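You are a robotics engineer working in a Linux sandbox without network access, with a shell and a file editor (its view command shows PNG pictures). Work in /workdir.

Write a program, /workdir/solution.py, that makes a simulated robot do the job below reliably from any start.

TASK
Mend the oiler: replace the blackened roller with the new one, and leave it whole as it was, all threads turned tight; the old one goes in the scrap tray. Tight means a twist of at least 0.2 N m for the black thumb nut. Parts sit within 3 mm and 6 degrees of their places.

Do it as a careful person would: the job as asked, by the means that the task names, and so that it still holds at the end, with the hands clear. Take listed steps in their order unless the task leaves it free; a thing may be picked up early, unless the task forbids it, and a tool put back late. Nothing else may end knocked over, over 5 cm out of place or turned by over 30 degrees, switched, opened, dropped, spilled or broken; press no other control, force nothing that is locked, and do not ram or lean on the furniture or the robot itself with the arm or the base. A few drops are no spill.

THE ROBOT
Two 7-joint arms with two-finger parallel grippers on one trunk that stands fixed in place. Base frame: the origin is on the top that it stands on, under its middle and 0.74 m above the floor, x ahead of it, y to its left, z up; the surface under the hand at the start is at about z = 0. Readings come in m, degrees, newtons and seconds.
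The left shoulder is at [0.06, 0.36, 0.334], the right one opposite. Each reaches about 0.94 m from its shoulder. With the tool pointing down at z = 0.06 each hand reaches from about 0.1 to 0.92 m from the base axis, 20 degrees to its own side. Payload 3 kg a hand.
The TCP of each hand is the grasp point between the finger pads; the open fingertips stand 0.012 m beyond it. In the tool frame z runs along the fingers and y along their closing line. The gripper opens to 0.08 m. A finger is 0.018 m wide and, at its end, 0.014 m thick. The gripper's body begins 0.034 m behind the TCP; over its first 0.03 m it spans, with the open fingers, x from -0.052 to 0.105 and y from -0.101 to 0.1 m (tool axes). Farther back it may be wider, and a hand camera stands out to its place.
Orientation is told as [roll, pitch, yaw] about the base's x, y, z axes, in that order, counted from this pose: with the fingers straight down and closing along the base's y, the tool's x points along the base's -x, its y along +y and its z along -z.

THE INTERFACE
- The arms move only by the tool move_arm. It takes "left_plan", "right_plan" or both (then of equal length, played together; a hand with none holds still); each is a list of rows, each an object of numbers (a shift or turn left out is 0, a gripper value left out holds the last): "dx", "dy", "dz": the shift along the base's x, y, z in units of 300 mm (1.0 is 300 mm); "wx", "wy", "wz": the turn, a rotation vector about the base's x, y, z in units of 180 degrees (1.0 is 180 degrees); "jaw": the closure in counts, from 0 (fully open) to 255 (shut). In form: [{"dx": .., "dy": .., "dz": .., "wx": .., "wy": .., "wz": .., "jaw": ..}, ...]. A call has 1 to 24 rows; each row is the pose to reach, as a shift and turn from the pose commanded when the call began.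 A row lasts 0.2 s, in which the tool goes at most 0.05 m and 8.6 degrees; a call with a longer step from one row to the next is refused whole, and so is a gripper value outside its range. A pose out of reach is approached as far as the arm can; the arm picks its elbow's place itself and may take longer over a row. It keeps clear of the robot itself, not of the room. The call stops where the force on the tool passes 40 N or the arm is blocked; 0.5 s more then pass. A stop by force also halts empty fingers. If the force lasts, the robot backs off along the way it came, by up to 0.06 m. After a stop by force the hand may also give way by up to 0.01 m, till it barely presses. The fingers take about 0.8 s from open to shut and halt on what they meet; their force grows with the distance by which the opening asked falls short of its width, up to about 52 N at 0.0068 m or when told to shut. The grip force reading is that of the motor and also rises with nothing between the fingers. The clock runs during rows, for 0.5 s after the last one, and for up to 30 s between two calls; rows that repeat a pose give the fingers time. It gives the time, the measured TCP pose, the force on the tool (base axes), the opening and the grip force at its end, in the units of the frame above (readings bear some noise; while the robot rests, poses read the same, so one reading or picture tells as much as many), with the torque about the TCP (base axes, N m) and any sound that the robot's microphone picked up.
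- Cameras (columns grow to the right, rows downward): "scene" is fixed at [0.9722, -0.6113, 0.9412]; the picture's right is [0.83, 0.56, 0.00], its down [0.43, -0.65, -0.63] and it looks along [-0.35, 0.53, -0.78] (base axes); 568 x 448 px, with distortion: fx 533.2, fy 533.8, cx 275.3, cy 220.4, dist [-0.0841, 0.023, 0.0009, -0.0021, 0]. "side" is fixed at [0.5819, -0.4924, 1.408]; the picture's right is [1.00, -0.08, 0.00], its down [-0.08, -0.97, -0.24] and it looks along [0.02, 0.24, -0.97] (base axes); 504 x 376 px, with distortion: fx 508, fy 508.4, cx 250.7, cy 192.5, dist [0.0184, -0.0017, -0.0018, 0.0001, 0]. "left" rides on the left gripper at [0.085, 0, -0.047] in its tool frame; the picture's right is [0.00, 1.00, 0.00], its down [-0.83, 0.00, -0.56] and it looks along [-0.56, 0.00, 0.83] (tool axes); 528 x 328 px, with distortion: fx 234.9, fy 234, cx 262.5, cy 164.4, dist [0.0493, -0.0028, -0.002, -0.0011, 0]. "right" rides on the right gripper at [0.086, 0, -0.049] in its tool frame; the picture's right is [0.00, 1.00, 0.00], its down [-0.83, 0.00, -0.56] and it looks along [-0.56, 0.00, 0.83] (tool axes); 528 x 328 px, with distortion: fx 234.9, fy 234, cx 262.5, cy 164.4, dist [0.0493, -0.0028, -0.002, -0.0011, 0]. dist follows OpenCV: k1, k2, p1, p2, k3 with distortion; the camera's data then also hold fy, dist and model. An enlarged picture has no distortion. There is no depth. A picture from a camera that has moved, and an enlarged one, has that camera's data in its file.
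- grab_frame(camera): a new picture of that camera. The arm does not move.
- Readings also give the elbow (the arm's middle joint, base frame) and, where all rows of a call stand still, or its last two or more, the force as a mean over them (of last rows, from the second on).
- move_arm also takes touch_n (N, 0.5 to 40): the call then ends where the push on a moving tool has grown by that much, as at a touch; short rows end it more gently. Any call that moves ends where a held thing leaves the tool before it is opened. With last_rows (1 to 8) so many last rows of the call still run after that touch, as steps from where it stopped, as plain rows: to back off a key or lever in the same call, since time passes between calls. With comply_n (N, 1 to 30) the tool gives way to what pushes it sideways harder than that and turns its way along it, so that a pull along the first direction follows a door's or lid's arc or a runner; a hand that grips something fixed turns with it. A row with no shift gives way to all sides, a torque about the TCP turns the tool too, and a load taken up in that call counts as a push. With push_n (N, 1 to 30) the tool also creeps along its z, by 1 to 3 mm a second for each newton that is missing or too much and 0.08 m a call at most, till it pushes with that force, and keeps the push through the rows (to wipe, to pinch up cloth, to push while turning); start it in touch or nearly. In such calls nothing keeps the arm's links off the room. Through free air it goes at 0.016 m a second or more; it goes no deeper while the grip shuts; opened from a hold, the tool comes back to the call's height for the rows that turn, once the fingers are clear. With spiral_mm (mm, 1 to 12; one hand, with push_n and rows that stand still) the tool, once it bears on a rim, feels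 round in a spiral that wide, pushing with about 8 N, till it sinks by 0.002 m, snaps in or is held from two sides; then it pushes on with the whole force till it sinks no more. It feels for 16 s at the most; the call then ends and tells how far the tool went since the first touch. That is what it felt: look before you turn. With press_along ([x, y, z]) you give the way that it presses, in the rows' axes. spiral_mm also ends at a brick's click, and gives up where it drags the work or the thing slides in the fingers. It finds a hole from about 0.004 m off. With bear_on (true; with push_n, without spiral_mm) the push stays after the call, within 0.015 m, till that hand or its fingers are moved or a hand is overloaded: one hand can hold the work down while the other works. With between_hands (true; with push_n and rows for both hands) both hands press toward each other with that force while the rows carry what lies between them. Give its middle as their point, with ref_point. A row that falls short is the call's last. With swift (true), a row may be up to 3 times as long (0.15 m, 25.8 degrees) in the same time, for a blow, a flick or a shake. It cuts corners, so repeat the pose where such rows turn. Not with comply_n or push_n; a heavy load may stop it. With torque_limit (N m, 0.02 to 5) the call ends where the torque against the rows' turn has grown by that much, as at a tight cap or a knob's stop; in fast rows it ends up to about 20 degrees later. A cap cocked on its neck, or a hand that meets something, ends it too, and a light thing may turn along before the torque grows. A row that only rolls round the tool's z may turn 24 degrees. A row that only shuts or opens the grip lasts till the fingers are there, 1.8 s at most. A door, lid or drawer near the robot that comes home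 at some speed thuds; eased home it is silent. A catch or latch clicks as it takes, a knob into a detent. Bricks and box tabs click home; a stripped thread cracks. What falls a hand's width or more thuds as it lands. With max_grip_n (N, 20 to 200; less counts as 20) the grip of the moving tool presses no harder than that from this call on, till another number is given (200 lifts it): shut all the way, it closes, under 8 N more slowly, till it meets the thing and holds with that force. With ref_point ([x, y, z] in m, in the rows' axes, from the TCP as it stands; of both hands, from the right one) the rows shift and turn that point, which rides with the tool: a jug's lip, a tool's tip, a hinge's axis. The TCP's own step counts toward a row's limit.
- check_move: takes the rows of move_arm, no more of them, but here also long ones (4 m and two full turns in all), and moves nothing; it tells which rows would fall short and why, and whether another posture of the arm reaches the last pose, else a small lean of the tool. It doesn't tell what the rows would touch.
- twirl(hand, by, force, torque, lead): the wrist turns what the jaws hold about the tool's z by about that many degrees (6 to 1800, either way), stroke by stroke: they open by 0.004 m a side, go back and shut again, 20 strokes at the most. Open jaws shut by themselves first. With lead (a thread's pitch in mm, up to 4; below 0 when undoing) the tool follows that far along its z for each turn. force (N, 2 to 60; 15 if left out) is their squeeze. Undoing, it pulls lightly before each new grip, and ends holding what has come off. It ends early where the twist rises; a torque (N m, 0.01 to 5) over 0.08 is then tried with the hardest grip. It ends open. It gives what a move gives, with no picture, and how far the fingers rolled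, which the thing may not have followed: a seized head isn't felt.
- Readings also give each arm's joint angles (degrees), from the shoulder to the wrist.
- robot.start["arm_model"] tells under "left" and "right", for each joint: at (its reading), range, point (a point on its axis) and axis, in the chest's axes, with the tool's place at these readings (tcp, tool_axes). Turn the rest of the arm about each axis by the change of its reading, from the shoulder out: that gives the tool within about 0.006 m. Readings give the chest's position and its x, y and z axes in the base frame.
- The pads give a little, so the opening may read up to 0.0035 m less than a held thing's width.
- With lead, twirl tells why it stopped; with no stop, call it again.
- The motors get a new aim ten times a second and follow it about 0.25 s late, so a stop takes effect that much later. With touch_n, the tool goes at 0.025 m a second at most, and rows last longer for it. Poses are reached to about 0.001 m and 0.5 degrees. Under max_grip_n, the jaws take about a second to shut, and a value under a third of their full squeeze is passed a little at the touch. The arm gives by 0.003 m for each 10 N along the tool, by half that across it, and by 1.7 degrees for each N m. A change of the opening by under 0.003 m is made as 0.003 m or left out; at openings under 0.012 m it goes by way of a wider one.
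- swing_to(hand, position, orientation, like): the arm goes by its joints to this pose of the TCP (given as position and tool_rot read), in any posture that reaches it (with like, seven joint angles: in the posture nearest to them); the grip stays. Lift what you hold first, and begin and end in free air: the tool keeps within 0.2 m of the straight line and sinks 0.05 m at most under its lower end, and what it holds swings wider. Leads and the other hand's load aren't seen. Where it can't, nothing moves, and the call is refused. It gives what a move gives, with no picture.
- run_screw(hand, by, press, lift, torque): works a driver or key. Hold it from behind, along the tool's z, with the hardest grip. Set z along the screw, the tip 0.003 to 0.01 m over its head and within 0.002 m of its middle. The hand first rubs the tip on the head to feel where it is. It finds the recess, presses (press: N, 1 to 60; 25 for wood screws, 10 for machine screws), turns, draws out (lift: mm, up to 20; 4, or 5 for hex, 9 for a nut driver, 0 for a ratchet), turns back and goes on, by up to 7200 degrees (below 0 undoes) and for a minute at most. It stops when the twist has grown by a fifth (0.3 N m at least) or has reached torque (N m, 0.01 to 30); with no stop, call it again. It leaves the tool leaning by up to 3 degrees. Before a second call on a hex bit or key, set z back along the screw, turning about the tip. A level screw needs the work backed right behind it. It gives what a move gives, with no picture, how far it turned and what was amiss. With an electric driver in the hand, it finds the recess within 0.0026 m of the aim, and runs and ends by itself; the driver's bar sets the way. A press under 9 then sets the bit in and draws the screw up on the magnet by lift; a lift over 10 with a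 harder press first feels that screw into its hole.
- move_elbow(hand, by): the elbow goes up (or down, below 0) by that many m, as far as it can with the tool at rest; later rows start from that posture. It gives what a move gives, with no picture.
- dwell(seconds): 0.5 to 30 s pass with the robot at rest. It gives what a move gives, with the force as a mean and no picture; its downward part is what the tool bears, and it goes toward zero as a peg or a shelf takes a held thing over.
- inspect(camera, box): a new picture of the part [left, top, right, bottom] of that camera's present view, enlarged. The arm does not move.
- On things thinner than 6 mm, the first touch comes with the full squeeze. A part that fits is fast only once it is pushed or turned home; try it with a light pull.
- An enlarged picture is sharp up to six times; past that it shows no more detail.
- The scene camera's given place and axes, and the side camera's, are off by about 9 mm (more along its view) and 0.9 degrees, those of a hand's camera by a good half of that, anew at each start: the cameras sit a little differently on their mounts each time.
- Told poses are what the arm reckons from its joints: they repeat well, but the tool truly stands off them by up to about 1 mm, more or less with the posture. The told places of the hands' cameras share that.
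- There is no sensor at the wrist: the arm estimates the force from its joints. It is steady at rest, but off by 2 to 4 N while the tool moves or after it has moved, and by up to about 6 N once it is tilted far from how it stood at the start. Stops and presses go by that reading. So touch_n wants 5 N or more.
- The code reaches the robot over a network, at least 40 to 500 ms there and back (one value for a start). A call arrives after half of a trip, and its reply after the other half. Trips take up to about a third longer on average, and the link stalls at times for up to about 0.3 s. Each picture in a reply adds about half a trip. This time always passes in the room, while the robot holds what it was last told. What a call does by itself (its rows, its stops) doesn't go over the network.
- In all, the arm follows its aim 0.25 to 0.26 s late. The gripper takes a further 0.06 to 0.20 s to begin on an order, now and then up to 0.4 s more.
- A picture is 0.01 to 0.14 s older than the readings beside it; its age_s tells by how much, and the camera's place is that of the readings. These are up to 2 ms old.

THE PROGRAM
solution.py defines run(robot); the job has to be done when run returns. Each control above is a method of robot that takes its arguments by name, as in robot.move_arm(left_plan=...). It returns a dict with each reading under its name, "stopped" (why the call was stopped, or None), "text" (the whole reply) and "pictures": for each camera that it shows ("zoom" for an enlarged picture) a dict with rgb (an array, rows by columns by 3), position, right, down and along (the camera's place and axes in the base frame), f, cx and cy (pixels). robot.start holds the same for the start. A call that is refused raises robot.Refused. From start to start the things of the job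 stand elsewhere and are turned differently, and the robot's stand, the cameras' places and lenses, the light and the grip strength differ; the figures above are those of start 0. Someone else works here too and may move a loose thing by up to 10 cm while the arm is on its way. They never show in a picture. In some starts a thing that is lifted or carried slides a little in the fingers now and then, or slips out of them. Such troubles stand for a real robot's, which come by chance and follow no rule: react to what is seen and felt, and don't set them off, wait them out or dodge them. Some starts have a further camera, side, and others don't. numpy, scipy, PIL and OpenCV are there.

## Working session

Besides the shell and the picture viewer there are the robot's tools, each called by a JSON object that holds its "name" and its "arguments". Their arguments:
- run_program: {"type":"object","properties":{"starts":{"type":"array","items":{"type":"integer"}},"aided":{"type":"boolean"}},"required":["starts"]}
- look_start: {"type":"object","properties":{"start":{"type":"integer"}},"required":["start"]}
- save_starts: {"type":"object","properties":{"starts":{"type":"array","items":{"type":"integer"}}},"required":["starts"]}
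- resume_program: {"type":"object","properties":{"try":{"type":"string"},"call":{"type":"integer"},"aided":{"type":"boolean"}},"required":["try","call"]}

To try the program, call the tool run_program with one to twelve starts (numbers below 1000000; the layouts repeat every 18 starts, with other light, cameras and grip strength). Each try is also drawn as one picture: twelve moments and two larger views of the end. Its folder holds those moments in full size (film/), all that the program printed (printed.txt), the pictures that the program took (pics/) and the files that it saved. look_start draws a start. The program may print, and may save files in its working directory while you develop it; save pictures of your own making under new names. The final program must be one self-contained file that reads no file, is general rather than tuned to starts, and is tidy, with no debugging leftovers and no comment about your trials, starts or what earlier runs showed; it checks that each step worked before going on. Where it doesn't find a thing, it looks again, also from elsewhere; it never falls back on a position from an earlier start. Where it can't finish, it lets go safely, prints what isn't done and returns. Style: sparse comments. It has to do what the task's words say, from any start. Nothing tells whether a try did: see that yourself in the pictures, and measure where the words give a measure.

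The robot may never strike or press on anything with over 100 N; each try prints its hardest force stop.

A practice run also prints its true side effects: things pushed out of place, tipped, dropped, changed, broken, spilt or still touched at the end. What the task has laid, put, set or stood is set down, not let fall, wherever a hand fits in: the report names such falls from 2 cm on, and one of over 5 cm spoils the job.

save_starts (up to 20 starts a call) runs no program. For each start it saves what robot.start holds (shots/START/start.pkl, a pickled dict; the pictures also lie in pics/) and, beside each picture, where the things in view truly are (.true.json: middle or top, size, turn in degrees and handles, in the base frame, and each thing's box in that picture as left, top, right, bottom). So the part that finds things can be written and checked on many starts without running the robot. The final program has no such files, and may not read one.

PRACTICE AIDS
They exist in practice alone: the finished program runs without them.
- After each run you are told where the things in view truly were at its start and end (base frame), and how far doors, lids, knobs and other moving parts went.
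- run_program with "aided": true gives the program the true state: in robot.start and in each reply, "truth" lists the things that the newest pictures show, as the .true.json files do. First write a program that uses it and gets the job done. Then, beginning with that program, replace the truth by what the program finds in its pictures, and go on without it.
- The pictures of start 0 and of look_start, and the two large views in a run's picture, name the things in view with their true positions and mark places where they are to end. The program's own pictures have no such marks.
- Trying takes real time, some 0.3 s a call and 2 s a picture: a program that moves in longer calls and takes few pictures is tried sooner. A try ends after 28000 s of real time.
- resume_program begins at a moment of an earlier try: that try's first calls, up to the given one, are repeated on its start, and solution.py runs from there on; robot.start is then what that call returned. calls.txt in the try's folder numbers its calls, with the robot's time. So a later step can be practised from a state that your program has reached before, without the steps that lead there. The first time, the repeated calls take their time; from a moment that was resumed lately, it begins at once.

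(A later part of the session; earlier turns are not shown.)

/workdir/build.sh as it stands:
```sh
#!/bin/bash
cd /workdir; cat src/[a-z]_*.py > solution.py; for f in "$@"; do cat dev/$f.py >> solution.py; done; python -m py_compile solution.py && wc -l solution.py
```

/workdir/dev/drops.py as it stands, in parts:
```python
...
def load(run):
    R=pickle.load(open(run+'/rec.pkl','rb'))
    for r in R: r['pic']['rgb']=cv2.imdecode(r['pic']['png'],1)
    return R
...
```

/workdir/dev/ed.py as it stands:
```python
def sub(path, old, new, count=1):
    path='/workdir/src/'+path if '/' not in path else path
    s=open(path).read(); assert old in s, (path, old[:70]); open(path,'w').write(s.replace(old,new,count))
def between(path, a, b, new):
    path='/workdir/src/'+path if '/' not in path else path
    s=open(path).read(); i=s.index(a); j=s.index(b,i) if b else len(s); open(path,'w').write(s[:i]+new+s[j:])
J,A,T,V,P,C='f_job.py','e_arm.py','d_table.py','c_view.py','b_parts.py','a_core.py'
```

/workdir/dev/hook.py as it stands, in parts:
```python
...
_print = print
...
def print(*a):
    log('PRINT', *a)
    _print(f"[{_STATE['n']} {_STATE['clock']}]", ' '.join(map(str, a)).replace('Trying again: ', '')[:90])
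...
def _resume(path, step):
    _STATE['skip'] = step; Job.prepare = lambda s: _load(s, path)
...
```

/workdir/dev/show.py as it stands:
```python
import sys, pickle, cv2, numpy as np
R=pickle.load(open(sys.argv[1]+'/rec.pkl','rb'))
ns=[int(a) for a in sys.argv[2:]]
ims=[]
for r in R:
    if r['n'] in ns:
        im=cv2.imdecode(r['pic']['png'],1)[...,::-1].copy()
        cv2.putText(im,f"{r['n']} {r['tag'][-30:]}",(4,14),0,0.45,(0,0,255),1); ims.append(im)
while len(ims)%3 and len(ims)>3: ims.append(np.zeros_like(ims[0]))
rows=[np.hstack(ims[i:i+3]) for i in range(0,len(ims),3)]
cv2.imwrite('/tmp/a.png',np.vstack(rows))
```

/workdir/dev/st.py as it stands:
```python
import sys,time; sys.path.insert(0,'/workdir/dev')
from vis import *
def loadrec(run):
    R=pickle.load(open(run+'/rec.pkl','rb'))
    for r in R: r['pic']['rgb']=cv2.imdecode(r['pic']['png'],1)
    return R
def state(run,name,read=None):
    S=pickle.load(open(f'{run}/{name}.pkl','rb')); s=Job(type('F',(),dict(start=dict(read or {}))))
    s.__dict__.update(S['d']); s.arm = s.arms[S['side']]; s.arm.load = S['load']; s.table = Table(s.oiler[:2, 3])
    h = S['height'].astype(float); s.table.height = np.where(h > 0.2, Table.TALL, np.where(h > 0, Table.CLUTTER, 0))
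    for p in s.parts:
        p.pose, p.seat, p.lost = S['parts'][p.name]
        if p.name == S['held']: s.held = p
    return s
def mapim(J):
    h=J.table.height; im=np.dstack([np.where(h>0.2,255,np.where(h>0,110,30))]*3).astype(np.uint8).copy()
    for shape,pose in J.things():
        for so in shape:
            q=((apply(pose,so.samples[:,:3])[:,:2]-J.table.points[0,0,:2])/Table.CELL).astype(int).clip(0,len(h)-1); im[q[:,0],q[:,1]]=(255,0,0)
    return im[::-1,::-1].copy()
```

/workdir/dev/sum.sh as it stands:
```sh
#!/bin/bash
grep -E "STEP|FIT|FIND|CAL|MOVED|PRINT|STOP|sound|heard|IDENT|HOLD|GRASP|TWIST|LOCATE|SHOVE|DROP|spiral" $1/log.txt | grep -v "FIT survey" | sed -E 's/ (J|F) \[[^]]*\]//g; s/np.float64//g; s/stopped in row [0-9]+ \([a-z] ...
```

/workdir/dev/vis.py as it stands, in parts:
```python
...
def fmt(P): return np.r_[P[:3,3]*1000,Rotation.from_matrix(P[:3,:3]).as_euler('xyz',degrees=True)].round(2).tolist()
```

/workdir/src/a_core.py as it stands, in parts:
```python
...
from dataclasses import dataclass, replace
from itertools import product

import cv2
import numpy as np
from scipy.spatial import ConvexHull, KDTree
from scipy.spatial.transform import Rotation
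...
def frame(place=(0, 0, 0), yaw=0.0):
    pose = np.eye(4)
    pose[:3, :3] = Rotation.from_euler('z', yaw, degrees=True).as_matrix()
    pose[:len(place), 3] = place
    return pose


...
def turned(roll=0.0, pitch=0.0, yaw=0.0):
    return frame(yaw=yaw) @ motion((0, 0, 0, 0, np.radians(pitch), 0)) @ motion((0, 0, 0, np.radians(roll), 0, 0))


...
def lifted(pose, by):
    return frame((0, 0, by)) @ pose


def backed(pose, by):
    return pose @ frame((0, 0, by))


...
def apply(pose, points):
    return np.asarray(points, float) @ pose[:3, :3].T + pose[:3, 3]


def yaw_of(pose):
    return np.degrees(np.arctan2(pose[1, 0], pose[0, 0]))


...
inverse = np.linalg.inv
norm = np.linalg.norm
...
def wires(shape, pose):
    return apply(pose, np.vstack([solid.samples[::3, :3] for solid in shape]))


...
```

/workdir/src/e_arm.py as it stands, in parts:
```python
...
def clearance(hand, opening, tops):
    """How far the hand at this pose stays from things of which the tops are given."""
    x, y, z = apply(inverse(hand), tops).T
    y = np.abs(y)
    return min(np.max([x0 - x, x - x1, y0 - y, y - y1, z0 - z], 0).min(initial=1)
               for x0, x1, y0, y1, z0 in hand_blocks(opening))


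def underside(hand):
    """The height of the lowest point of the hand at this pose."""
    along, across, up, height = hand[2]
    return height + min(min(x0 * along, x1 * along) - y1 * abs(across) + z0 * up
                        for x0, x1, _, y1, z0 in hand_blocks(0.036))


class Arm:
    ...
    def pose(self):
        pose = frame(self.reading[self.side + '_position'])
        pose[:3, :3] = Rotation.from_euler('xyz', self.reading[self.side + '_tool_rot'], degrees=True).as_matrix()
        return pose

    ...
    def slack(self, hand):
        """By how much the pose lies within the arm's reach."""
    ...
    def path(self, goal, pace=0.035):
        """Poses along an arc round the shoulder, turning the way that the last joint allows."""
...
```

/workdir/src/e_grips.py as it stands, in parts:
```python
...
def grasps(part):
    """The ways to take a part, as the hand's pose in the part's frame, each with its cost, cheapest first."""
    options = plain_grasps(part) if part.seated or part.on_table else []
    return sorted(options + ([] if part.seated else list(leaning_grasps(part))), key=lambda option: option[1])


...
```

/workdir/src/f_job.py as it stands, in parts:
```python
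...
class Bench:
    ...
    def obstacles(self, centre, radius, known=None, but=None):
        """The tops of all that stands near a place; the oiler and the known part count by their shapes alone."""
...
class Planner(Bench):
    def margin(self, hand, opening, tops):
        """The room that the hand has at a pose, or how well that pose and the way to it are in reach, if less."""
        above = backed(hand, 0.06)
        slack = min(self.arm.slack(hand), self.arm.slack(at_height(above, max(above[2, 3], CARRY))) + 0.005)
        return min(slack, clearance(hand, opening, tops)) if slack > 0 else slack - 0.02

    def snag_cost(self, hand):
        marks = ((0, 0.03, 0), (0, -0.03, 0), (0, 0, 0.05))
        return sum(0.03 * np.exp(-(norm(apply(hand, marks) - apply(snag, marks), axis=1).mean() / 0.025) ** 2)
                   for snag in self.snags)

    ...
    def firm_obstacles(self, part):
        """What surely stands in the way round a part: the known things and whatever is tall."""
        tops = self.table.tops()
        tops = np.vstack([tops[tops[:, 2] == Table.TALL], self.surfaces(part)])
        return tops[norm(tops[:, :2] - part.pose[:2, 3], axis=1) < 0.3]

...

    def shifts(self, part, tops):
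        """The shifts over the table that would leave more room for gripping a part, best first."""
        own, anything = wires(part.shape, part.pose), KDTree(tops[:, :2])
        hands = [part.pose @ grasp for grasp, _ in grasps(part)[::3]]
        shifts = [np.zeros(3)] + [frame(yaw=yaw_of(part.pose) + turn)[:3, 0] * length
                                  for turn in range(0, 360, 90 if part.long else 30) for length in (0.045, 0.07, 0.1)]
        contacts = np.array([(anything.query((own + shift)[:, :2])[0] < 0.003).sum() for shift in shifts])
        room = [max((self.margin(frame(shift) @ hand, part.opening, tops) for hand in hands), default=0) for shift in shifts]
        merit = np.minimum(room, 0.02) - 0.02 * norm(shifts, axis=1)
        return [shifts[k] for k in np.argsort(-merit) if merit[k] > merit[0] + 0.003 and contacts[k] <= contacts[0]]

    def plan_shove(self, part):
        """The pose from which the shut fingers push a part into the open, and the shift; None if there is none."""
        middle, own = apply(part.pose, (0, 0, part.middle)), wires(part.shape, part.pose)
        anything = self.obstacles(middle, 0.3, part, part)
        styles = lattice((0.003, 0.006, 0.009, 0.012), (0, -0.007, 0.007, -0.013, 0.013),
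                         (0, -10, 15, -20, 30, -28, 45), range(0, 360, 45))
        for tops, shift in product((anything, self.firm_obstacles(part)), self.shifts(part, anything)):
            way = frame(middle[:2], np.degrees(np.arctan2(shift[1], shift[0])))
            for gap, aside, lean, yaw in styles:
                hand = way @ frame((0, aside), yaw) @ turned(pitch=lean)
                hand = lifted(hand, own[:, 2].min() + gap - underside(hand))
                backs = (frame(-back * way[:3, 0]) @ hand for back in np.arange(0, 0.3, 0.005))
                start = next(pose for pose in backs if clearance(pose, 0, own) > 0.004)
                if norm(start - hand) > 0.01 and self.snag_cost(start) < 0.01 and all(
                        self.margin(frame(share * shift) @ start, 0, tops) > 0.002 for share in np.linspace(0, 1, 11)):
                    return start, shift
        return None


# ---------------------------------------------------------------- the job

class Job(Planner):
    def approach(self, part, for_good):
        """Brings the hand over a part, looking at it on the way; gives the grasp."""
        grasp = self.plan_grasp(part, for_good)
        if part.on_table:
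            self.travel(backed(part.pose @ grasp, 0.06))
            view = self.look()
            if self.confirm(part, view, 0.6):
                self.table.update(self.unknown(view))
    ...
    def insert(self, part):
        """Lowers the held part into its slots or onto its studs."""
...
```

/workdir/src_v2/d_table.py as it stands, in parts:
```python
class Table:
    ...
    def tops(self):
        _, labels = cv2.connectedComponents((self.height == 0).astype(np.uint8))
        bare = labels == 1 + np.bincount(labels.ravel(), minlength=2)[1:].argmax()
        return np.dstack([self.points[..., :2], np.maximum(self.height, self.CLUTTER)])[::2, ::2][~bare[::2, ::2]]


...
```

```bash
cd /workdir; cat > dev/t_sh.py <<'E'
import sys; sys.path.insert(0,'/workdir/dev')
from st import *
ims=[]
for run,st,name in (('runs/024_start78','stateF','first thumb nut'),('runs/024_start82','stateF','wick bar'),('runs/024_start87','stateF','wick bar')):
    R=pickle.load(open(run+'/rec.pkl','rb')); J=state(run,st,R[-1]['read']); J.snags=[]; part=next(p for p in J.parts if p.name==name)
    print(run,fmt(inverse(J.oiler)@part.pose))
    any_=J.obstacles(part.pose[:2,3],0.3,part,part); firm=J.firm_obstacles(part)
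    sh=J.shifts(part,any_); print(' shifts',[(s[:2]*1000).round().tolist() for s in sh],' firm',[(s[:2]*1000).round().tolist() for s in J.shifts(part,firm)])
    middle, own = apply(part.pose, (0, 0, part.middle)), wires(part.shape, part.pose); rng=np.random.default_rng(0)
    for shift in ([frame(yaw=yaw_of(part.pose if part.long else J.oiler))[:3,0]*s for s in (0.07,-0.07)]):
        way = frame(middle[:2], np.degrees(np.arctan2(shift[1], shift[0]))); res=[]
        for _ in range(2500):
            gap,aside,lean,yaw=rng.uniform((0.002,-0.016,-32,0),(0.012,0.016,47,360))
            hand = way @ frame((0, aside), yaw) @ turned(pitch=lean); hand = lifted(hand, own[:, 2].min() + gap - underside(hand))
            start = next(p for p in (frame(-b * way[:3, 0]) @ hand for b in np.arange(0, 0.3, 0.005)) if clearance(p, 0, own) > 0.004)
            if norm(start-hand)>0.01: res.append((min(J.margin(frame(s * shift) @ start, 0, firm) for s in np.linspace(0, 1, 5)),gap,aside,lean,yaw))
        res.sort(reverse=True); print(' ',(shift*1000).round(),[np.round(np.array(r)*(1000,1000,1000,1,1)).astype(int).tolist() for r in res[:4]])
    im=mapim(J); c=len(im)//2; ims.append(cv2.resize(im[c-120:c+120,c-110:c+110,::-1],None,fx=2,fy=2,interpolation=0))
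cv2.imwrite('/tmp/a.png',np.hstack(ims))
E
python dev/t_sh.py
```

```text
runs/024_start78 [9.04, 68.5, 12.4, -79.79, -84.48, -117.07]
 shifts [[-89.0, 46.0], [-54.0, 84.0], [-5.0, 100.0], [-62.0, 32.0], [-3.0, 70.0], [46.0, 89.0], [100.0, 5.0], [32.0, 62.0], [-38.0, 59.0], [70.0, 3.0], [84.0, 54.0], [-70.0, -3.0], [-100.0, -5.0], [59.0, 38.0], [21.0, 40.0], [-2.0, 45.0], [-40.0, 21.0], [-45.0, -2.0], [-24.0, 38.0], [45.0, 2.0], [38.0, 24.0]]  firm [[-89.0, 46.0], [-5.0, 100.0], [-54.0, 84.0], [46.0, 89.0], [-62.0, 32.0], [-3.0, 70.0], [100.0, 5.0], [84.0, 54.0], [70.0, 3.0], [32.0, 62.0], [-38.0, 59.0], [-70.0, -3.0], [-100.0, -5.0], [59.0, 38.0], [21.0, 40.0], [-2.0, 45.0], [-40.0, 21.0], [-45.0, -2.0], [-24.0, 38.0], [45.0, 2.0], [38.0, 24.0]]
  [70. -0. -0.] [[-5, 6, 4, -18, 289], [-7, 11, 14, -18, 300], [-7, 4, 11, -6, 290], [-8, 5, 16, -11, 299]]
  [-70.   0.   0.] [[-5, 7, -9, -14, 113], [-6, 10, -10, -18, 116], [-7, 10, -15, -10, 116], [-8, 11, -2, -18, 114]]
runs/024_start82 [-16.55, 55.43, 0.0, 0.0, 0.0, 170.58]
 shifts [[-69.0, 11.0], [-44.0, 7.0]]  firm [[-99.0, 16.0], [-69.0, 11.0], [-44.0, 7.0]]
  [-69.  11.   0.] [[0, 10, -2, 23, 265], [-1, 11, -11, 25, 257], [-1, 12, -8, 20, 274], [-1, 11, -13, 24, 284]]
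  [ 69. -11.  -0.] [[-1, 6, 14, -23, 183], [-1, 4, -1, -23, 185], [-2, 5, 16, -23, 174], [-2, 8, 4, -14, 316]]
runs/024_start87 [-11.84, -51.49, 0.0, 0.0, 0.0, -1.68]
 shifts [[-2.0, -70.0], [70.0, -2.0], [100.0, -3.0], [45.0, -1.0]]  firm [[-2.0, -70.0], [100.0, -3.0], [70.0, -2.0], [45.0, -1.0]]
  [70. -2. -0.] [[5, 8, -11, 47, 283], [4, 9, -10, 46, 291], [3, 10, -8, 46, 290], [2, 10, -11, -25, 86]]
  [-70.   2.   0.] [[11, 3, 15, -27, 271], [10, 10, 9, -31, 273], [8, 6, 13, 43, 100], [8, 5, 12, -27, 273]]
```

View /tmp/a.png

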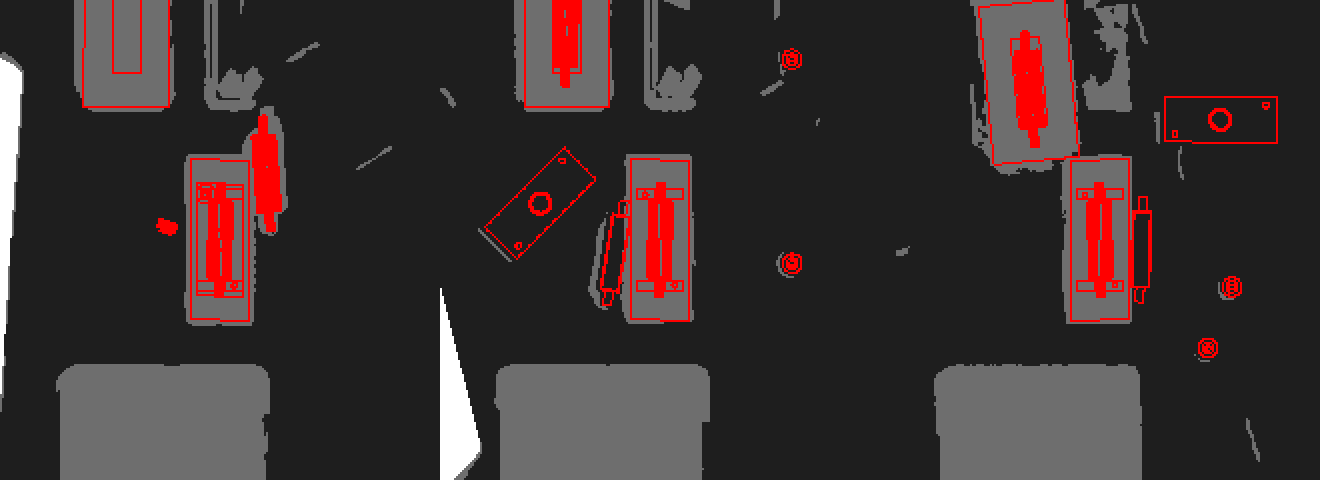

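```bash
cd /workdir; python - <<'E'
import sys; sys.path.insert(0,'dev')
from ed import *
between(J,"    def shifts(","\n\n# ---------------------------------------------------------------- the job",'''    def shifts(self, part, tops):
        """The shifts over the table that would leave more room for gripping a part, best first."""
        own, anything = wires(part.shape, part.pose), KDTree(tops[:, :2])
        hands = [part.pose @ grasp for grasp, _ in grasps(part)[::3]]
        yaws = [*(yaw_of(self.oiler) + np.arange(0, 360, 45)), *(yaw_of(part.pose) + np.arange(0, 360, 90))]
        shifts = [np.zeros(3)] + [frame(yaw=yaw)[:3, 0] * length for yaw in yaws for length in (0.05, 0.075, 0.1)]
        contacts = np.array([(anything.query((own + shift)[:, :2])[0] < 0.003).sum() for shift in shifts])
        room = [max((self.margin(frame(shift) @ hand, part.opening, tops) for hand in hands), default=0) for shift in shifts]
        merit = np.minimum(room, 0.02) - 0.02 * norm(shifts, axis=1)
        return [shifts[k] for k in np.argsort(-merit) if merit[k] > merit[0] + 0.003 and contacts[k] <= contacts[0]]

    def plan_shove(self, part):
        """The pose from which the shut fingers best push a part into the open, and the shift; None if there is none."""
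        middle, own = apply(part.pose, (0, 0, part.middle)), wires(part.shape, part.pose)
        anything, firm = self.obstacles(middle, 0.3, part, part), self.firm_obstacles(part)

        def start_of(style, shift):
            aside, height, lean, yaw = style
            way = frame((*middle[:2], own[:, 2].min()), np.degrees(np.arctan2(shift[1], shift[0])))
            backs = apply(inverse(way), own)[:, 0].min() - np.arange(0.014, 0.3, 0.005)
            hands = (backed(way @ frame((back, aside, height), yaw) @ turned(pitch=lean), 0.012) for back in backs)
            return next(hand for hand in hands if clearance(hand, 0, own) > 0.004)

        def cost(style, shift):
            start = start_of(style, shift)
            hands = [frame(share * shift) @ start for share in np.linspace(0, 1, 6)]
            room = min(0.004, underside(start), *(self.margin(hand, 0, firm) for hand in hands))
            spare = min(0.004, *(clearance(hand, 0, anything) for hand in hands[::2])) if room > -0.006 else -0.02
            return self.snag_cost(start) - room - 0.2 * spare + 0.05 * abs(style[0]) + abs(style[2]) / 1e5

        best, least = None, 0.007
        for shift in self.shifts(part, anything):
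            found = differential_evolution(cost, ((-0.012, 0.012), (0.004, 0.01), (-32, 45), (-45, 360)), (shift,),
                                           strategy='rand1bin', popsize=8, maxiter=25, seed=0, polish=False)
            if found.fun < least - 0.001:
                best, least = (start_of(found.x, shift), shift), found.fun
            if least < -0.003:
                break
        return best
''')
sub(C,"from itertools import product\n","")
sub(C,"from scipy.spatial import","from scipy.optimize import differential_evolution\nfrom scipy.spatial import")
E
cat > dev/t_sh2.py <<'E'
import sys,glob,re,os; sys.path.insert(0,'/workdir/dev')
from st import *
for run,st,name in (('runs/024_start78','stateF','first thumb nut'),('runs/024_start82','stateF','wick bar'),('runs/024_start87','stateF','wick bar'),('runs/021_start76','state8','wick bar')):
    R=pickle.load(open(run+'/rec.pkl','rb')); J=state(run,st,R[-1]['read']); J.snags=[]; part=next(p for p in J.parts if p.name==name)
    t0=time.time(); p=J.plan_shove(part); firm=J.firm_obstacles(part)
    print(run,np.round(fmt(inverse(J.oiler)@part.pose)),p and (np.round(fmt(inverse(J.oiler)@p[0])),(p[1]*1000).round(),[(round(clearance(frame(s*p[1])@p[0],0,firm)*1000),round(J.arm.slack(frame(s*p[1])@p[0])*1000)) for s in (0,0.5,1)],round(underside(p[0])*1000)),round(time.time()-t0),flush=True)
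E
python dev/t_sh2.py; python -c "import scipy; print(scipy.__version__)"
```

```text
runs/024_start78 [   9.   68.   12.  -80.  -84. -117.] (array([-18.,  76.,  16.,   0., -16., -70.]), array([75., -0., -0.]), [(1, 0), (0, 2), (0, 4)], 2) 61
runs/024_start82 [-17.  55.   0.   0.   0. 171.] (array([74., 49., 19.,  0., 24., 73.]), array([-74.,  12.,   0.]), [(-2, 83), (3, 81), (-1, 78)], 4) 23
runs/024_start87 [-12. -51.   0.   0.   0.  -2.] (array([ 79., -64.,  20.,  -0., -28., 100.]), array([-75.,  -0.,   0.]), [(9, 64), (7, 59), (9, 54)], 4) 5
runs/021_start76 [ -25.  -52.    0.    0.    0. -176.] (array([ 68., -60.,  20.,   0.,  34., -63.]), array([-50.,   0.,   0.]), [(5, 27), (6, 27), (6, 26)], 4) 12
1.16.1
```

```bash
cd /workdir; cat > dev/rs.py <<'E'
Job.tighten = lambda s, nut: True
_run2 = run
def run(robot):
    import os
    key = round(float(robot.start['clock']))
    for path, step, clock, last in _CASES:
        if abs(clock - key) < 4:
            _resume(path, step); _steps = Job.steps; Job.steps = lambda s: _steps(s)[:last + 1]
            return _run2(robot)
    _print('no case', key)
E
cat > dev/cases.py <<'E'
_CASES = [('/workdir/runs/024_start78/stateL54.pkl', 0, 130, 1), ('/workdir/runs/024_start82/stateL252.pkl', 8, 490, 8), ('/workdir/runs/024_start87/stateL252.pkl', 8, 532, 8)]
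E
ls runs/024_start78/stateL5* runs/024_start82/stateL25* runs/024_start87/stateL25*; grep -h "^54 " runs/024_start78/calls.txt; grep -h "^252 " runs/024_start8[27]/calls.txt; ./build.sh hook rs cases
```

```text
runs/024_start78/stateL54.pkl
runs/024_start82/stateL252.pkl
runs/024_start87/stateL252.pkl
54 129.6 s move_arm
252 490.3 s move_arm
252 532.5 s move_arm
1531 solution.py
```

{"name": "resume_program", "arguments": {"try": "runs/024_start78", "call": 54, "aided": true}}

```text
start 78: the program ran to its end; ended at 778 s after 212 calls; force stops 0; side effects: none; picture: runs/025_start78/film.png
truly, at the start (base frame, m): new roller middle [0.582, -0.203, 0.015], turned 5.0 degrees; yellow upper roller middle [0.5, -0.145, 0.06], turned 0.0 degrees; oiler bridge middle [0.5, -0.145, 0.115], turned 0.0 degrees; black thumb nut middle [0.443, -0.163, 0.107], turned 0.0 degrees; black thumb nut middle [0.557, -0.127, 0.107], turned 0.0 degrees; blackened roller middle [0.5, -0.145, 0.03], turned 0.0 degrees; scrap tray top [0.765, -0.03, 0.004], turned 0.0 degrees; oiler leaflet middle [0.505, 0.209, 0.133], turned -4.0 degrees; scrap tray middle [0.765, -0.03, 0.015], turned 0.0 degrees
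truly, at the end (base frame, m): new roller middle [0.582, -0.203, 0.015], turned 5.0 degrees; yellow upper roller middle [0.5, -0.145, 0.06], turned 0.0 degrees; oiler bridge middle [0.5, -0.145, 0.115], turned 0.0 degrees; black thumb nut middle [0.571, -0.324, 0.007], turned 1.0 degrees; black thumb nut middle [0.558, -0.252, 0.007], turned 140.0 degrees; blackened roller middle [0.5, -0.145, 0.03], turned 0.0 degrees; scrap tray top [0.765, -0.03, 0.004], turned 0.0 degrees; wooden roller rest middle [0.74, -0.16, 0.016], turned 0.0 degrees; scrap tray middle [0.765, -0.03, 0.015], turned 0.0 degrees
[18 190.6] the first thumb nut first had to be pushed into the open
[39 255.0] the first thumb nut first had to be pushed into the open
[58 315.8] the fingers did not get all the way down
[76 380.3] the fingers did not get all the way down
[95 442.3] the fingers did not get all the way down
[115 506.1] the part slipped out of the fingers
[180 696.4] the part slipped out of the fingers
[199 743.7] the part slipped out of the fingers
end 212 778.2
```

{"name": "resume_program", "arguments": {"try": "runs/024_start82", "call": 252, "aided": true}}

```text
start 82: the program ran to its end; ended at 763 s after 96 calls; force stops 0; side effects: none; picture: runs/026_start82/film.png
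truly, at the start (base frame, m): new roller middle [0.608, -0.248, 0.015], turned -175.0 degrees; yellow upper roller middle [0.5, -0.145, 0.06], turned 0.0 degrees; oiler bridge middle [0.5, -0.145, 0.115], turned 0.0 degrees; black thumb nut middle [0.443, -0.163, 0.107], turned 0.0 degrees; black thumb nut middle [0.557, -0.127, 0.107], turned 0.0 degrees; blackened roller middle [0.5, -0.145, 0.03], turned 0.0 degrees; scrap tray top [0.765, -0.03, 0.004], turned 0.0 degrees; oiler leaflet middle [0.422, 0.22, 0.133], turned 14.0 degrees
truly, at the end (base frame, m): new roller middle [0.499, -0.145, 0.03], turned -180.0 degrees; yellow upper roller middle [0.499, -0.145, 0.06], turned 0.0 degrees; red wick bar middle [0.499, -0.145, 0.082], turned 0.0 degrees; oiler bridge middle [0.545, 0.005, 0.023], turned -45.0 degrees; black thumb nut middle [0.47, -0.311, 0.007], turned -132.0 degrees; black thumb nut middle [0.724, -0.31, 0.007], turned -39.0 degrees; blackened roller middle [0.764, -0.027, 0.019], turned 0.0 degrees; scrap tray top [0.765, -0.03, 0.004], turned 0.0 degrees; wooden roller rest middle [0.74, -0.16, 0.016], turned 0.0 degrees; scrap tray middle [0.765, -0.03, 0.015], turned 0.0 degrees; grey parts tray middle [0.235, -0.075, 0.008], turned 0.0 degrees; oiler leaflet middle [0.422, 0.22, 0.133], turned 14.0 degrees
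[22 577.8] the wick bar first had to be pushed into the open
[44 658.6] the wick bar first had to be pushed into the open
end 96 762.9
```

{"name": "resume_program", "arguments": {"try": "runs/024_start87", "call": 252, "aided": true}}

```text
start 87: the program ran to its end; ended at 673 s after 53 calls; force stops 0; side effects: none; picture: runs/027_start87/film.png
truly, at the start (base frame, m): new roller middle [0.619, -0.24, 0.015], turned -37.0 degrees; yellow upper roller middle [0.6, -0.145, 0.06], turned 0.0 degrees; red wick bar middle [0.6, -0.145, 0.082], turned 0.0 degrees; oiler bridge middle [0.6, -0.145, 0.115], turned 0.0 degrees; black thumb nut middle [0.543, -0.163, 0.107], turned 0.0 degrees; black thumb nut middle [0.657, -0.127, 0.107], turned 0.0 degrees; blackened roller middle [0.6, -0.145, 0.03], turned 0.0 degrees; scrap tray top [0.798, -0.058, 0.004], turned -175.0 degrees; oiler leaflet middle [0.657, 0.238, 0.133], turned 4.0 degrees; grey parts tray middle [0.335, -0.075, 0.008], turned 0.0 degrees
truly, at the end (base frame, m): new roller middle [0.6, -0.145, 0.03], turned 180.0 degrees; yellow upper roller middle [0.6, -0.145, 0.06], turned 0.0 degrees; red wick bar middle [0.6, -0.145, 0.082], turned 0.0 degrees; oiler bridge middle [0.75, -0.296, 0.023], turned -90.0 degrees; black thumb nut middle [0.541, -0.31, 0.007], turned -130.0 degrees; black thumb nut middle [0.465, -0.28, 0.007], turned -130.0 degrees; blackened roller middle [0.789, -0.057, 0.019], turned -175.0 degrees; scrap tray top [0.798, -0.058, 0.004], turned -175.0 degrees; grey parts tray middle [0.335, -0.075, 0.008], turned 0.0 degrees; scrap tray middle [0.798, -0.058, 0.015], turned -175.0 degrees; wooden roller rest middle [0.84, -0.16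, 0.016], turned 0.0 degrees; oiler leaflet middle [0.657, 0.238, 0.133], turned 4.0 degrees
[19 594.5] the wick bar first had to be pushed into the open
end 53 672.5
```

```bash
cd /workdir; rm -rf src_v3; cp -r src src_v3; ./build.sh hook
```

```text
1520 solution.py
```

{"name": "run_program", "arguments": {"starts": [108,109,110,111,112,113,114,115,116], "aided": true}}

```text
start 108: the program ran to its end; ended at 844 s after 447 calls; force stops 0; side effects: none; picture: runs/028_start108/film.png
truly, at the start (base frame, m): new roller middle [0.684, -0.265, 0.015], turned -55.0 degrees; yellow upper roller middle [0.6, -0.145, 0.06], turned 0.0 degrees; red wick bar middle [0.6, -0.145, 0.082], turned 0.0 degrees; oiler bridge middle [0.6, -0.145, 0.115], turned 0.0 degrees; black thumb nut middle [0.543, -0.163, 0.107], turned 0.0 degrees; black thumb nut middle [0.657, -0.127, 0.107], turned 0.0 degrees; blackened roller middle [0.6, -0.145, 0.03], turned 0.0 degrees; scrap tray top [0.865, -0.03, 0.004], turned 0.0 degrees; oiler leaflet middle [0.597, 0.222, 0.133], turned -11.0 degrees; grey parts tray middle [0.335, -0.075, 0.008], turned 0.0 degrees
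truly, at the end (base frame, m): new roller middle [0.6, -0.145, 0.03], turned -180.0 degrees; yellow upper roller middle [0.6, -0.145, 0.06], turned 0.0 degrees; red wick bar middle [0.6, -0.145, 0.082], turned 0.0 degrees; oiler bridge middle [0.601, -0.145, 0.115], turned 0.0 degrees; black thumb nut middle [0.543, -0.163, 0.107], turned 161.0 degrees; black thumb nut middle [0.657, -0.127, 0.107], turned 81.0 degrees; blackened roller middle [0.855, -0.03, 0.019], turned 180.0 degrees; scrap tray top [0.865, -0.03, 0.004], turned 0.0 degrees; grey parts tray middle [0.335, -0.075, 0.008], turned 0.0 degrees; wooden roller rest middle [0.782, -0.231, 0.016], turned -16.0 degrees; oiler leaflet middle [0.597, 0.222, 0.133], turned -11.0 degrees
[151 323.6] the part slipped out of the fingers
[173 364.7] the part slipped out of the fingers
[254 501.7] the part slipped out of the fingers
end 447 844.2

start 109: the program ran to its end; ended at 1004 s after 468 calls; force stops 1, the hardest at 40 N; side effects: none; picture: runs/028_start109/film.png
truly, at the start (base frame, m): new roller middle [0.371, 0.229, 0.015], turned -165.0 degrees; yellow upper roller middle [0.6, 0.145, 0.06], turned 180.0 degrees; red wick bar middle [0.6, 0.145, 0.082], turned 180.0 degrees; oiler bridge middle [0.6, 0.145, 0.115], turned 180.0 degrees; black thumb nut middle [0.657, 0.163, 0.107], turned 180.0 degrees; black thumb nut middle [0.543, 0.127, 0.107], turned 180.0 degrees; blackened roller middle [0.6, 0.145, 0.03], turned 180.0 degrees; scrap tray top [0.335, 0.03, 0.004], turned 180.0 degrees; oiler leaflet middle [0.517, -0.231, 0.133], turned 174.0 degrees; scrap tray middle [0.335, 0.03, 0.015], turned 180.0 degrees; wooden roller rest middle [0.36,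 0.16, 0.016], turned 180.0 degrees
truly, at the end (base frame, m): new roller middle [0.601, 0.145, 0.03], turned -180.0 degrees; yellow upper roller middle [0.602, 0.145, 0.06], turned 180.0 degrees; red wick bar middle [0.601, 0.145, 0.082], turned 180.0 degrees; oiler bridge middle [0.601, 0.145, 0.115], turned 180.0 degrees; black thumb nut middle [0.657, 0.163, 0.107], turned 105.0 degrees; black thumb nut middle [0.543, 0.127, 0.107], turned 70.0 degrees; blackened roller middle [0.336, 0.029, 0.019], turned -180.0 degrees; scrap tray top [0.335, 0.03, 0.004], turned 180.0 degrees; wooden roller rest middle [0.36, 0.16, 0.016], turned 180.0 degrees; scrap tray middle [0.335, 0.03, 0.015], turned 180.0 degrees; oiler leaflet middle [0.517, -0.231, 0.133], turned 174.0 degrees; grey parts tray middle [0.865, 0.075, 0.008], turned 180.0 degrees
[119 306.5] the part slipped out of the fingers
[172 411.7] stopped in row 1 (left hand): the force on the tool passed its limit at 40 N (the readings
[342 723.3] the part slipped out of the fingers
[359 767.5] the fingers did not get all the way down
[383 827.7] the part slipped out of the fingers
end 468 1004.3

start 110: the program ran to its end; ended at 699 s after 371 calls; force stops 0; side effects: none; picture: runs/028_start110/film.png
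truly, at the start (base frame, m): new roller middle [0.607, -0.323, 0.015], turned 15.0 degrees; yellow upper roller middle [0.5, -0.145, 0.06], turned 0.0 degrees; oiler bridge middle [0.5, -0.145, 0.115], turned 0.0 degrees; black thumb nut middle [0.443, -0.163, 0.107], turned 0.0 degrees; black thumb nut middle [0.557, -0.127, 0.107], turned 0.0 degrees; blackened roller middle [0.5, -0.145, 0.03], turned 0.0 degrees; scrap tray top [0.765, -0.03, 0.004], turned 0.0 degrees; oiler leaflet middle [0.595, 0.244, 0.133], turned 13.0 degrees; scrap tray middle [0.765, -0.03, 0.015], turned 0.0 degrees; wooden roller rest middle [0.696, -0.276, 0.016], turned -4.0 degrees
truly, at the end (base frame, m): new roller middle [0.501, -0.145, 0.03], turned 0.0 degrees; yellow upper roller middle [0.5, -0.145, 0.06], turned 0.0 degrees; oiler bridge middle [0.501, -0.145, 0.115], turned 0.0 degrees; black thumb nut middle [0.443, -0.163, 0.107], turned -51.0 degrees; black thumb nut middle [0.557, -0.127, 0.107], turned 18.0 degrees; blackened roller middle [0.765, -0.029, 0.019], turned -180.0 degrees; scrap tray top [0.765, -0.03, 0.004], turned 0.0 degrees; grey parts tray middle [0.235, -0.075, 0.008], turned 0.0 degrees; wooden roller rest middle [0.696, -0.276, 0.016], turned -4.0 degrees
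end 371 698.6

start 111: the program ran to its end; ended at 814 s after 427 calls; force stops 0; side effects: none; picture: runs/028_start111/film.png
truly, at the start (base frame, m): new roller middle [0.351, 0.293, 0.015], turned 75.0 degrees; yellow upper roller middle [0.6, 0.145, 0.06], turned 180.0 degrees; red wick bar middle [0.6, 0.145, 0.082], turned 180.0 degrees; oiler bridge middle [0.6, 0.145, 0.115], turned 180.0 degrees; black thumb nut middle [0.657, 0.163, 0.107], turned 180.0 degrees; black thumb nut middle [0.543, 0.127, 0.107], turned 180.0 degrees; blackened roller middle [0.6, 0.145, 0.03], turned 180.0 degrees; scrap tray top [0.419, 0.05, 0.004], turned -179.0 degrees; wooden roller rest middle [0.447, 0.318, 0.016], turned -150.0 degrees; oiler leaflet middle [0.608, -0.197, 0.133], turned 170.0 degrees; scrap tray middle [0.419, 0.05, 0.015], turned -179.0 degrees
truly, at the end (base frame, m): new roller middle [0.601, 0.144, 0.03], turned 0.0 degrees; yellow upper roller middle [0.601, 0.144, 0.06], turned 180.0 degrees; oiler bridge middle [0.6, 0.144, 0.115], turned -180.0 degrees; black thumb nut middle [0.657, 0.163, 0.107], turned 164.0 degrees; black thumb nut middle [0.543, 0.127, 0.107], turned -54.0 degrees; blackened roller middle [0.409, 0.047, 0.019], turned 2.0 degrees; scrap tray top [0.419, 0.05, 0.004], turned -179.0 degrees; scrap tray middle [0.419, 0.05, 0.015], turned -179.0 degrees; wooden roller rest middle [0.447, 0.318, 0.016], turned -150.0 degrees; oiler leaflet middle [0.608, -0.197, 0.133], turned 170.0 degrees; grey parts tray middle [0.865, 0.075, 0.008], turned 180.0 degrees
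[172 377.1] the new roller is no longer seen in its place
end 427 813.9

start 112: the program ran to its end; ended at 1046 s after 480 calls; force stops 0; side effects: none; picture: runs/028_start112/film.png
truly, at the start (base frame, m): new roller middle [0.56, -0.07, 0.015], turned -165.0 degrees; yellow upper roller middle [0.6, -0.145, 0.06], turned 0.0 degrees; oiler bridge middle [0.6, -0.145, 0.115], turned 0.0 degrees; black thumb nut middle [0.543, -0.163, 0.107], turned 0.0 degrees; black thumb nut middle [0.657, -0.127, 0.107], turned 0.0 degrees; blackened roller middle [0.6, -0.145, 0.03], turned 0.0 degrees; scrap tray top [0.865, -0.03, 0.004], turned 0.0 degrees; oiler leaflet middle [0.475, 0.226, 0.133], turned -10.0 degrees; grey parts tray middle [0.335, -0.075, 0.008], turned 0.0 degrees
truly, at the end (base frame, m): new roller middle [0.6, -0.145, 0.03], turned -180.0 degrees; yellow upper roller middle [0.6, -0.145, 0.06], turned 0.0 degrees; oiler bridge middle [0.6, -0.145, 0.115], turned 0.0 degrees; black thumb nut middle [0.543, -0.163, 0.107], turned 11.0 degrees; black thumb nut middle [0.657, -0.127, 0.107], turned -104.0 degrees; blackened roller middle [0.854, -0.029, 0.019], turned 0.0 degrees; scrap tray top [0.865, -0.03, 0.004], turned 0.0 degrees; grey parts tray middle [0.335, -0.075, 0.008], turned 0.0 degrees; wooden roller rest middle [0.84, -0.16, 0.016], turned 0.0 degrees; oiler leaflet middle [0.475, 0.226, 0.133], turned -10.0 degrees
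[102 271.9] the bridge could not be set down there
[215 498.0] the part slipped out of the fingers
[339 749.9] the first thumb nut is no longer seen in its place
[380 838.8] the part slipped out of the fingers
end 480 1045.6

start 113: the program ran to its end; ended at 704 s after 363 calls; force stops 0; side effects: none; picture: runs/028_start113/film.png
truly, at the start (base frame, m): new roller middle [0.641, -0.248, 0.015], turned 148.0 degrees; yellow upper roller middle [0.5, -0.145, 0.06], turned 0.0 degrees; red wick bar middle [0.5, -0.145, 0.082], turned 0.0 degrees; oiler bridge middle [0.5, -0.145, 0.115], turned 0.0 degrees; black thumb nut middle [0.443, -0.163, 0.107], turned 0.0 degrees; black thumb nut middle [0.557, -0.127, 0.107], turned 0.0 degrees; blackened roller middle [0.5, -0.145, 0.03], turned 0.0 degrees; scrap tray top [0.765, -0.03, 0.004], turned 0.0 degrees; oiler leaflet middle [0.395, 0.24, 0.133], turned 9.0 degrees; scrap tray middle [0.765, -0.03, 0.015], turned 0.0 degrees
truly, at the end (base frame, m): new roller middle [0.5, -0.145, 0.03], turned 0.0 degrees; yellow upper roller middle [0.499, -0.145, 0.06], turned 0.0 degrees; red wick bar middle [0.5, -0.145, 0.082], turned 0.0 degrees; oiler bridge middle [0.5, -0.145, 0.115], turned 0.0 degrees; black thumb nut middle [0.443, -0.163, 0.107], turned -47.0 degrees; black thumb nut middle [0.557, -0.127, 0.107], turned 82.0 degrees; blackened roller middle [0.763, -0.028, 0.019], turned 0.0 degrees; scrap tray top [0.765, -0.03, 0.004], turned 0.0 degrees; grey parts tray middle [0.235, -0.075, 0.008], turned 0.0 degrees; wooden roller rest middle [0.74, -0.16, 0.016], turned 0.0 degrees
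end 363 704.1

start 114: the program ran to its end; ended at 767 s after 381 calls; force stops 0; side effects: none; picture: runs/028_start114/film.png
truly, at the start (base frame, m): new roller middle [0.582, -0.203, 0.015], turned 5.0 degrees; yellow upper roller middle [0.5, -0.145, 0.06], turned 0.0 degrees; red wick bar middle [0.5, -0.145, 0.082], turned 0.0 degrees; oiler bridge middle [0.5, -0.145, 0.115], turned 0.0 degrees; black thumb nut middle [0.443, -0.163, 0.107], turned 0.0 degrees; black thumb nut middle [0.557, -0.127, 0.107], turned 0.0 degrees; blackened roller middle [0.5, -0.145, 0.03], turned 0.0 degrees; scrap tray top [0.765, -0.03, 0.004], turned 0.0 degrees; oiler leaflet middle [0.505, 0.209, 0.133], turned -4.0 degrees
truly, at the end (base frame, m): new roller middle [0.5, -0.145, 0.03], turned 0.0 degrees; yellow upper roller middle [0.5, -0.145, 0.06], turned 0.0 degrees; red wick bar middle [0.501, -0.145, 0.082], turned 0.0 degrees; oiler bridge middle [0.501, -0.145, 0.115], turned 0.0 degrees; black thumb nut middle [0.443, -0.163, 0.107], turned 46.0 degrees; black thumb nut middle [0.557, -0.127, 0.107], turned 112.0 degrees; blackened roller middle [0.774, -0.028, 0.019], turned 0.0 degrees; scrap tray top [0.765, -0.03, 0.004], turned 0.0 degrees; grey parts tray middle [0.235, -0.075, 0.008], turned 0.0 degrees; wooden roller rest middle [0.74, -0.16, 0.016], turned 0.0 degrees; oiler leaflet middle [0.505, 0.209, 0.133], turned -4.0 degrees
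[52 131.0] the first thumb nut could not be set down there
end 381 766.5

start 115: the program ran to its end; ended at 806 s after 414 calls; force stops 0; side effects: none; picture: runs/028_start115/film.png
truly, at the start (base frame, m): new roller middle [0.677, -0.231, 0.015], turned -145.0 degrees; yellow upper roller middle [0.6, -0.145, 0.06], turned 0.0 degrees; red wick bar middle [0.6, -0.145, 0.082], turned 0.0 degrees; oiler bridge middle [0.6, -0.145, 0.115], turned 0.0 degrees; black thumb nut middle [0.543, -0.163, 0.107], turned 0.0 degrees; black thumb nut middle [0.657, -0.127, 0.107], turned 0.0 degrees; blackened roller middle [0.6, -0.145, 0.03], turned 0.0 degrees; scrap tray top [0.865, -0.03, 0.004], turned 0.0 degrees; oiler leaflet middle [0.662, 0.199, 0.133], turned 10.0 degrees
truly, at the end (base frame, m): new roller middle [0.6, -0.145, 0.03], turned -180.0 degrees; yellow upper roller middle [0.6, -0.145, 0.06], turned 0.0 degrees; oiler bridge middle [0.599, -0.144, 0.115], turned 0.0 degrees; black thumb nut middle [0.543, -0.163, 0.107], turned 162.0 degrees; black thumb nut middle [0.657, -0.127, 0.107], turned 81.0 degrees; blackened roller middle [0.853, -0.029, 0.019], turned 0.0 degrees; scrap tray top [0.865, -0.03, 0.004], turned 0.0 degrees; grey parts tray middle [0.335, -0.075, 0.008], turned 0.0 degrees; wooden roller rest middle [0.84, -0.16, 0.016], turned 0.0 degrees; oiler leaflet middle [0.662, 0.199, 0.133], turned 10.0 degrees
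[203 434.7] the part slipped out of the fingers
end 414 805.8

start 116: the program ran to its end; ended at 872 s after 422 calls; force stops 0; side effects: none; picture: runs/028_start116/film.png
truly, at the start (base frame, m): new roller middle [0.581, -0.211, 0.015], turned -11.0 degrees; yellow upper roller middle [0.55, -0.145, 0.06], turned 0.0 degrees; oiler bridge middle [0.55, -0.145, 0.115], turned 0.0 degrees; black thumb nut middle [0.493, -0.163, 0.107], turned 0.0 degrees; black thumb nut middle [0.607, -0.127, 0.107], turned 0.0 degrees; blackened roller middle [0.55, -0.145, 0.03], turned 0.0 degrees; scrap tray top [0.815, -0.03, 0.004], turned 0.0 degrees; oiler leaflet middle [0.465, 0.169, 0.133], turned 0.0 degrees; grey parts tray middle [0.285, -0.075, 0.008], turned 0.0 degrees
truly, at the end (base frame, m): new roller middle [0.551, -0.145, 0.03], turned -180.0 degrees; yellow upper roller middle [0.551, -0.145, 0.06], turned 0.0 degrees; oiler bridge middle [0.551, -0.145, 0.115], turned 0.0 degrees; black thumb nut middle [0.493, -0.163, 0.107], turned 68.0 degrees; black thumb nut middle [0.607, -0.127, 0.107], turned 82.0 degrees; blackened roller middle [0.805, -0.029, 0.019], turned 180.0 degrees; scrap tray top [0.815, -0.03, 0.004], turned 0.0 degrees; grey parts tray middle [0.285, -0.075, 0.008], turned 0.0 degrees; oiler leaflet middle [0.465, 0.169, 0.133], turned 0.0 degrees; wooden roller rest middle [0.79, -0.16, 0.016], turned 0.0 degrees
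[228 490.1] the part slipped out of the fingers
end 422 872.0
```

```bash
cd /workdir; f(){ grep -E "^($2) " runs/028_start$1/log.txt | sed -E 's/Tz [^ ]* //; s/stopped in row ([0-9]+) \([a-z]+ hand\): the force on the tool/row \1/; s/; the commanded.*//; s/(take_off|put_in|fasten|throw_out)>//' | cut -c1-210; echo; }; f 109 '16[89]|17[0-3]'; f 109 '35[6-9]'; f 112 '99|10[0-2]'; f 114 '49|5[0-2]'; for r in runs/028*; do echo $r $(grep TWIST $r/log.txt | awk '{printf "%s ", $3}'); done; dev/sum.sh runs/028_start109 150 | grep -E "IDENT|GRASP|SHOVE" | tail -9
```

```text
168 404.9 pick>take>hover>go [0.3872, 0.2327, 0.0681] [0.3, -0.2, -164.7] F [0.3, 0.0, -0.8] op 0.0421 0.0 J [53, 7, -27, 163, 20, 11, -158] 
169 LOOK pick>take>look
170 406.7 pick>take>descend>settle>go [0.3865, 0.2316, 0.0678] [0.0, 0.3, -165.3] F [-0.3, 0.0, -0.5] op 0.0421 0.1 J [54, 7, -28, 164, 18, 10, -157] 
171 410.2 pick>take>descend>lower [0.3857, 0.232, 0.0188] [0.0, 0.3, -165.3] F [-0.5, -0.7, -0.4] op 0.0421 0.1 J [35, 19, -5, 159, 38, 2, -172] 
172 411.7 pick>take>grip [0.3866, 0.2313, 0.0189] [0.0, 0.3, -165.2] F [-0.2, 0.3, -1.3] op 0.0291 38.8 J [36, 19, -5, 159, 38, 2, -172] STOP row 1 passed its limit at 40 N (the readings are from after the stop
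173 412.8 recover>grip [0.3867, 0.2313, 0.0189] [0.0, 0.3, -165.2] F [0.0, 0.1, -1.4] op 0.0421 0.0 J [36, 19, -5, 159, 38, 2, -172] 

356 759.7 put_in>pick>take>hover>go [0.728, 0.2942, 0.0796] [-1.8, -26.9, 93.8] F [0.6, 0.1, -0.7] op 0.0359 0.2 J [63, 78, -70, 90, 50, 62, 82] 
357 764.2 put_in>pick>take>descend>lower [0.7328, 0.3204, 0.025] [-2.6, -26.3, 93.8] F [1.0, -0.3, -1.9] op 0.0359 0.1 J [59, 82, -66, 89, 53, 56, 81] STOP stopped in row 17 (left hand): the arm was blocked (fo
358 766.1 put_in>pick>take>descend>lower [0.7359, 0.3191, 0.0244] [-3.4, -25.9, 93.9] F [0.9, -1.0, -0.9] op 0.0359 0.1 J [59, 82, -66, 89, 53, 56, 80] STOP stopped in row 6 (left hand): the arm was blocked (fo
359 767.5 put_in>pick>take>descend>go [0.7276, 0.2945, 0.0788] [-1.8, -27.1, 93.6] F [0.1, -0.8, -0.8] op 0.0359 0.0 J [63, 78, -69, 91, 49, 61, 82] 

99 LOOK park>check_hold>look
100 268.2 park>set_down>go [0.4947, -0.279, 0.0755] [0.1, -0.3, 90.1] F [0.7, 0.6, -3.2] op 0.0278 45.2 J [-8, 14, 16, 148, -12, 19, -71] 
101 270.7 park>set_down>lower [0.4949, -0.279, 0.0447] [0.0, -0.3, 90.1] F [-1.2, 0.4, -0.6] op 0.027 45.3 J [-5, 20, 13, 146, -16, 14, -68] STOP row 8 changed by as much as was asked
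102 271.9 park>set_down>lower [0.4949, -0.2792, 0.0445] [0.0, -0.3, 90.1] F [-0.4, 0.7, -0.9] op 0.027 45.2 J [-5, 20, 13, 146, -16, 14, -68] STOP row 2 changed by as much as was asked

49 LOOK park>check_hold>look
50 126.5 park>set_down>go [0.4703, -0.31, 0.0599] [0.0, 0.0, 162.4] F [-1.0, -0.3, 0.1] op 0.0238 44.5 J [2, 14, 4, 153, -4, 14, -152] 
51 129.6 park>set_down>lower [0.4704, -0.3105, 0.02] [0.0, 0.0, 162.4] F [1.0, 0.0, 2.1] op 0.0231 44.6 J [3, 22, 2, 151, -7, 8, -150] STOP row 12 changed by as much as was asked
52 131.0 park>set_down>lower [0.4704, -0.3105, 0.02] [0.0, 0.0, 162.4] F [1.0, 0.6, 1.8] op 0.0231 43.8 J [3, 22, 2, 151, -7, 8, -150] STOP row 4 changed by as much as was asked

runs/028_start108 0.01 0.25 -0.06 0.26
runs/028_start109 0.07 0.38 0.13 0.43
runs/028_start110 0.01 0.33 -0.03 0.37
runs/028_start111 -0.01 0.28 0.05 0.26
runs/028_start112 -0.04 0.2 -0.09 0.17
runs/028_start113 -0.09 0.22 -0.08 0.17
runs/028_start114 0.0 0.26 -0.02 0.29
runs/028_start115 0.03 0.26 0.03 0.32
runs/028_start116 0.02 0.25 -0.03 0.26
   GRASP first thumb nut [0.0, 0.0, 14.5, 0.0, 0.0, 180.0] hand [719.4, 293.0, 14.5, 0.0, 0.0, -115.9]
   IDENT first thumb nut 0.75 [727.9, 326.5, 13.7, -180.0, -3.5, -58.1] tilt 177 err [-0.1, -0.2, 0.3] 45.9 true [0.728, 0.326, 0.007] 180
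   GRASP first thumb nut [-0.8, 0.0, -3.5, 180.0, 30.0, 29.2] hand [728.2, 326.1, 17.2, -2.0, -27.0, 93.6]
   IDENT first thumb nut 0.72 [727.5, 326.4, 13.3, 175.5, 0.6, 66.7] tilt 175 err [0.1, -0.1, 0.6] -9.3 true [0.728, 0.326, 0.007] 180
   GRASP first thumb nut [-0.2, 1.1, -5.3, 180.0, 25.0, 97.8] hand [728.1, 326.0, 18.7, 0.0, -29.6, -31.1]
   SHOVE first thumb nut None
   IDENT first thumb nut 0.83 [577.9, 347.9, -0.6, -1.5, -0.9, 60.9] tilt 2 err [0.2, -0.7, -0.7] 29.9 true [0.577, 0.348, 0.007] 0
   GRASP first thumb nut [0.0, 0.0, 14.5, 0.0, 0.0, 120.0] hand [577.9, 347.9, 14.5, 0.0, 0.0, -179.1]
   GRASP first thumb nut [0.0, 0.0, 14.5, 0.0, 0.0, 120.0] hand [577.2, 347.6, 14.5, 0.0, 0.0, -179.1]
```

```bash
cd /workdir; grep -E "^35[78] " runs/028_start109/log.txt | sed -E 's/.*STOP//'; grep -hoE "arm was blocked \([^)]*\)" runs/0*/log.txt | sort | uniq -c; python dev/show.py runs/028_start109 $(grep LOOK runs/028_start109/log.txt | awk '$1>343 && $1<356{print $1}' | head -3)
```

```text
 stopped in row 17 (left hand): the arm was blocked (forearm on something outside); the commanded pose is now the measured one
 stopped in row 6 (left hand): the arm was blocked (forearm on something outside); the commanded pose is now the measured one
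      4 arm was blocked (arm near the robot's body)
      3 arm was blocked (forearm on something outside)
```

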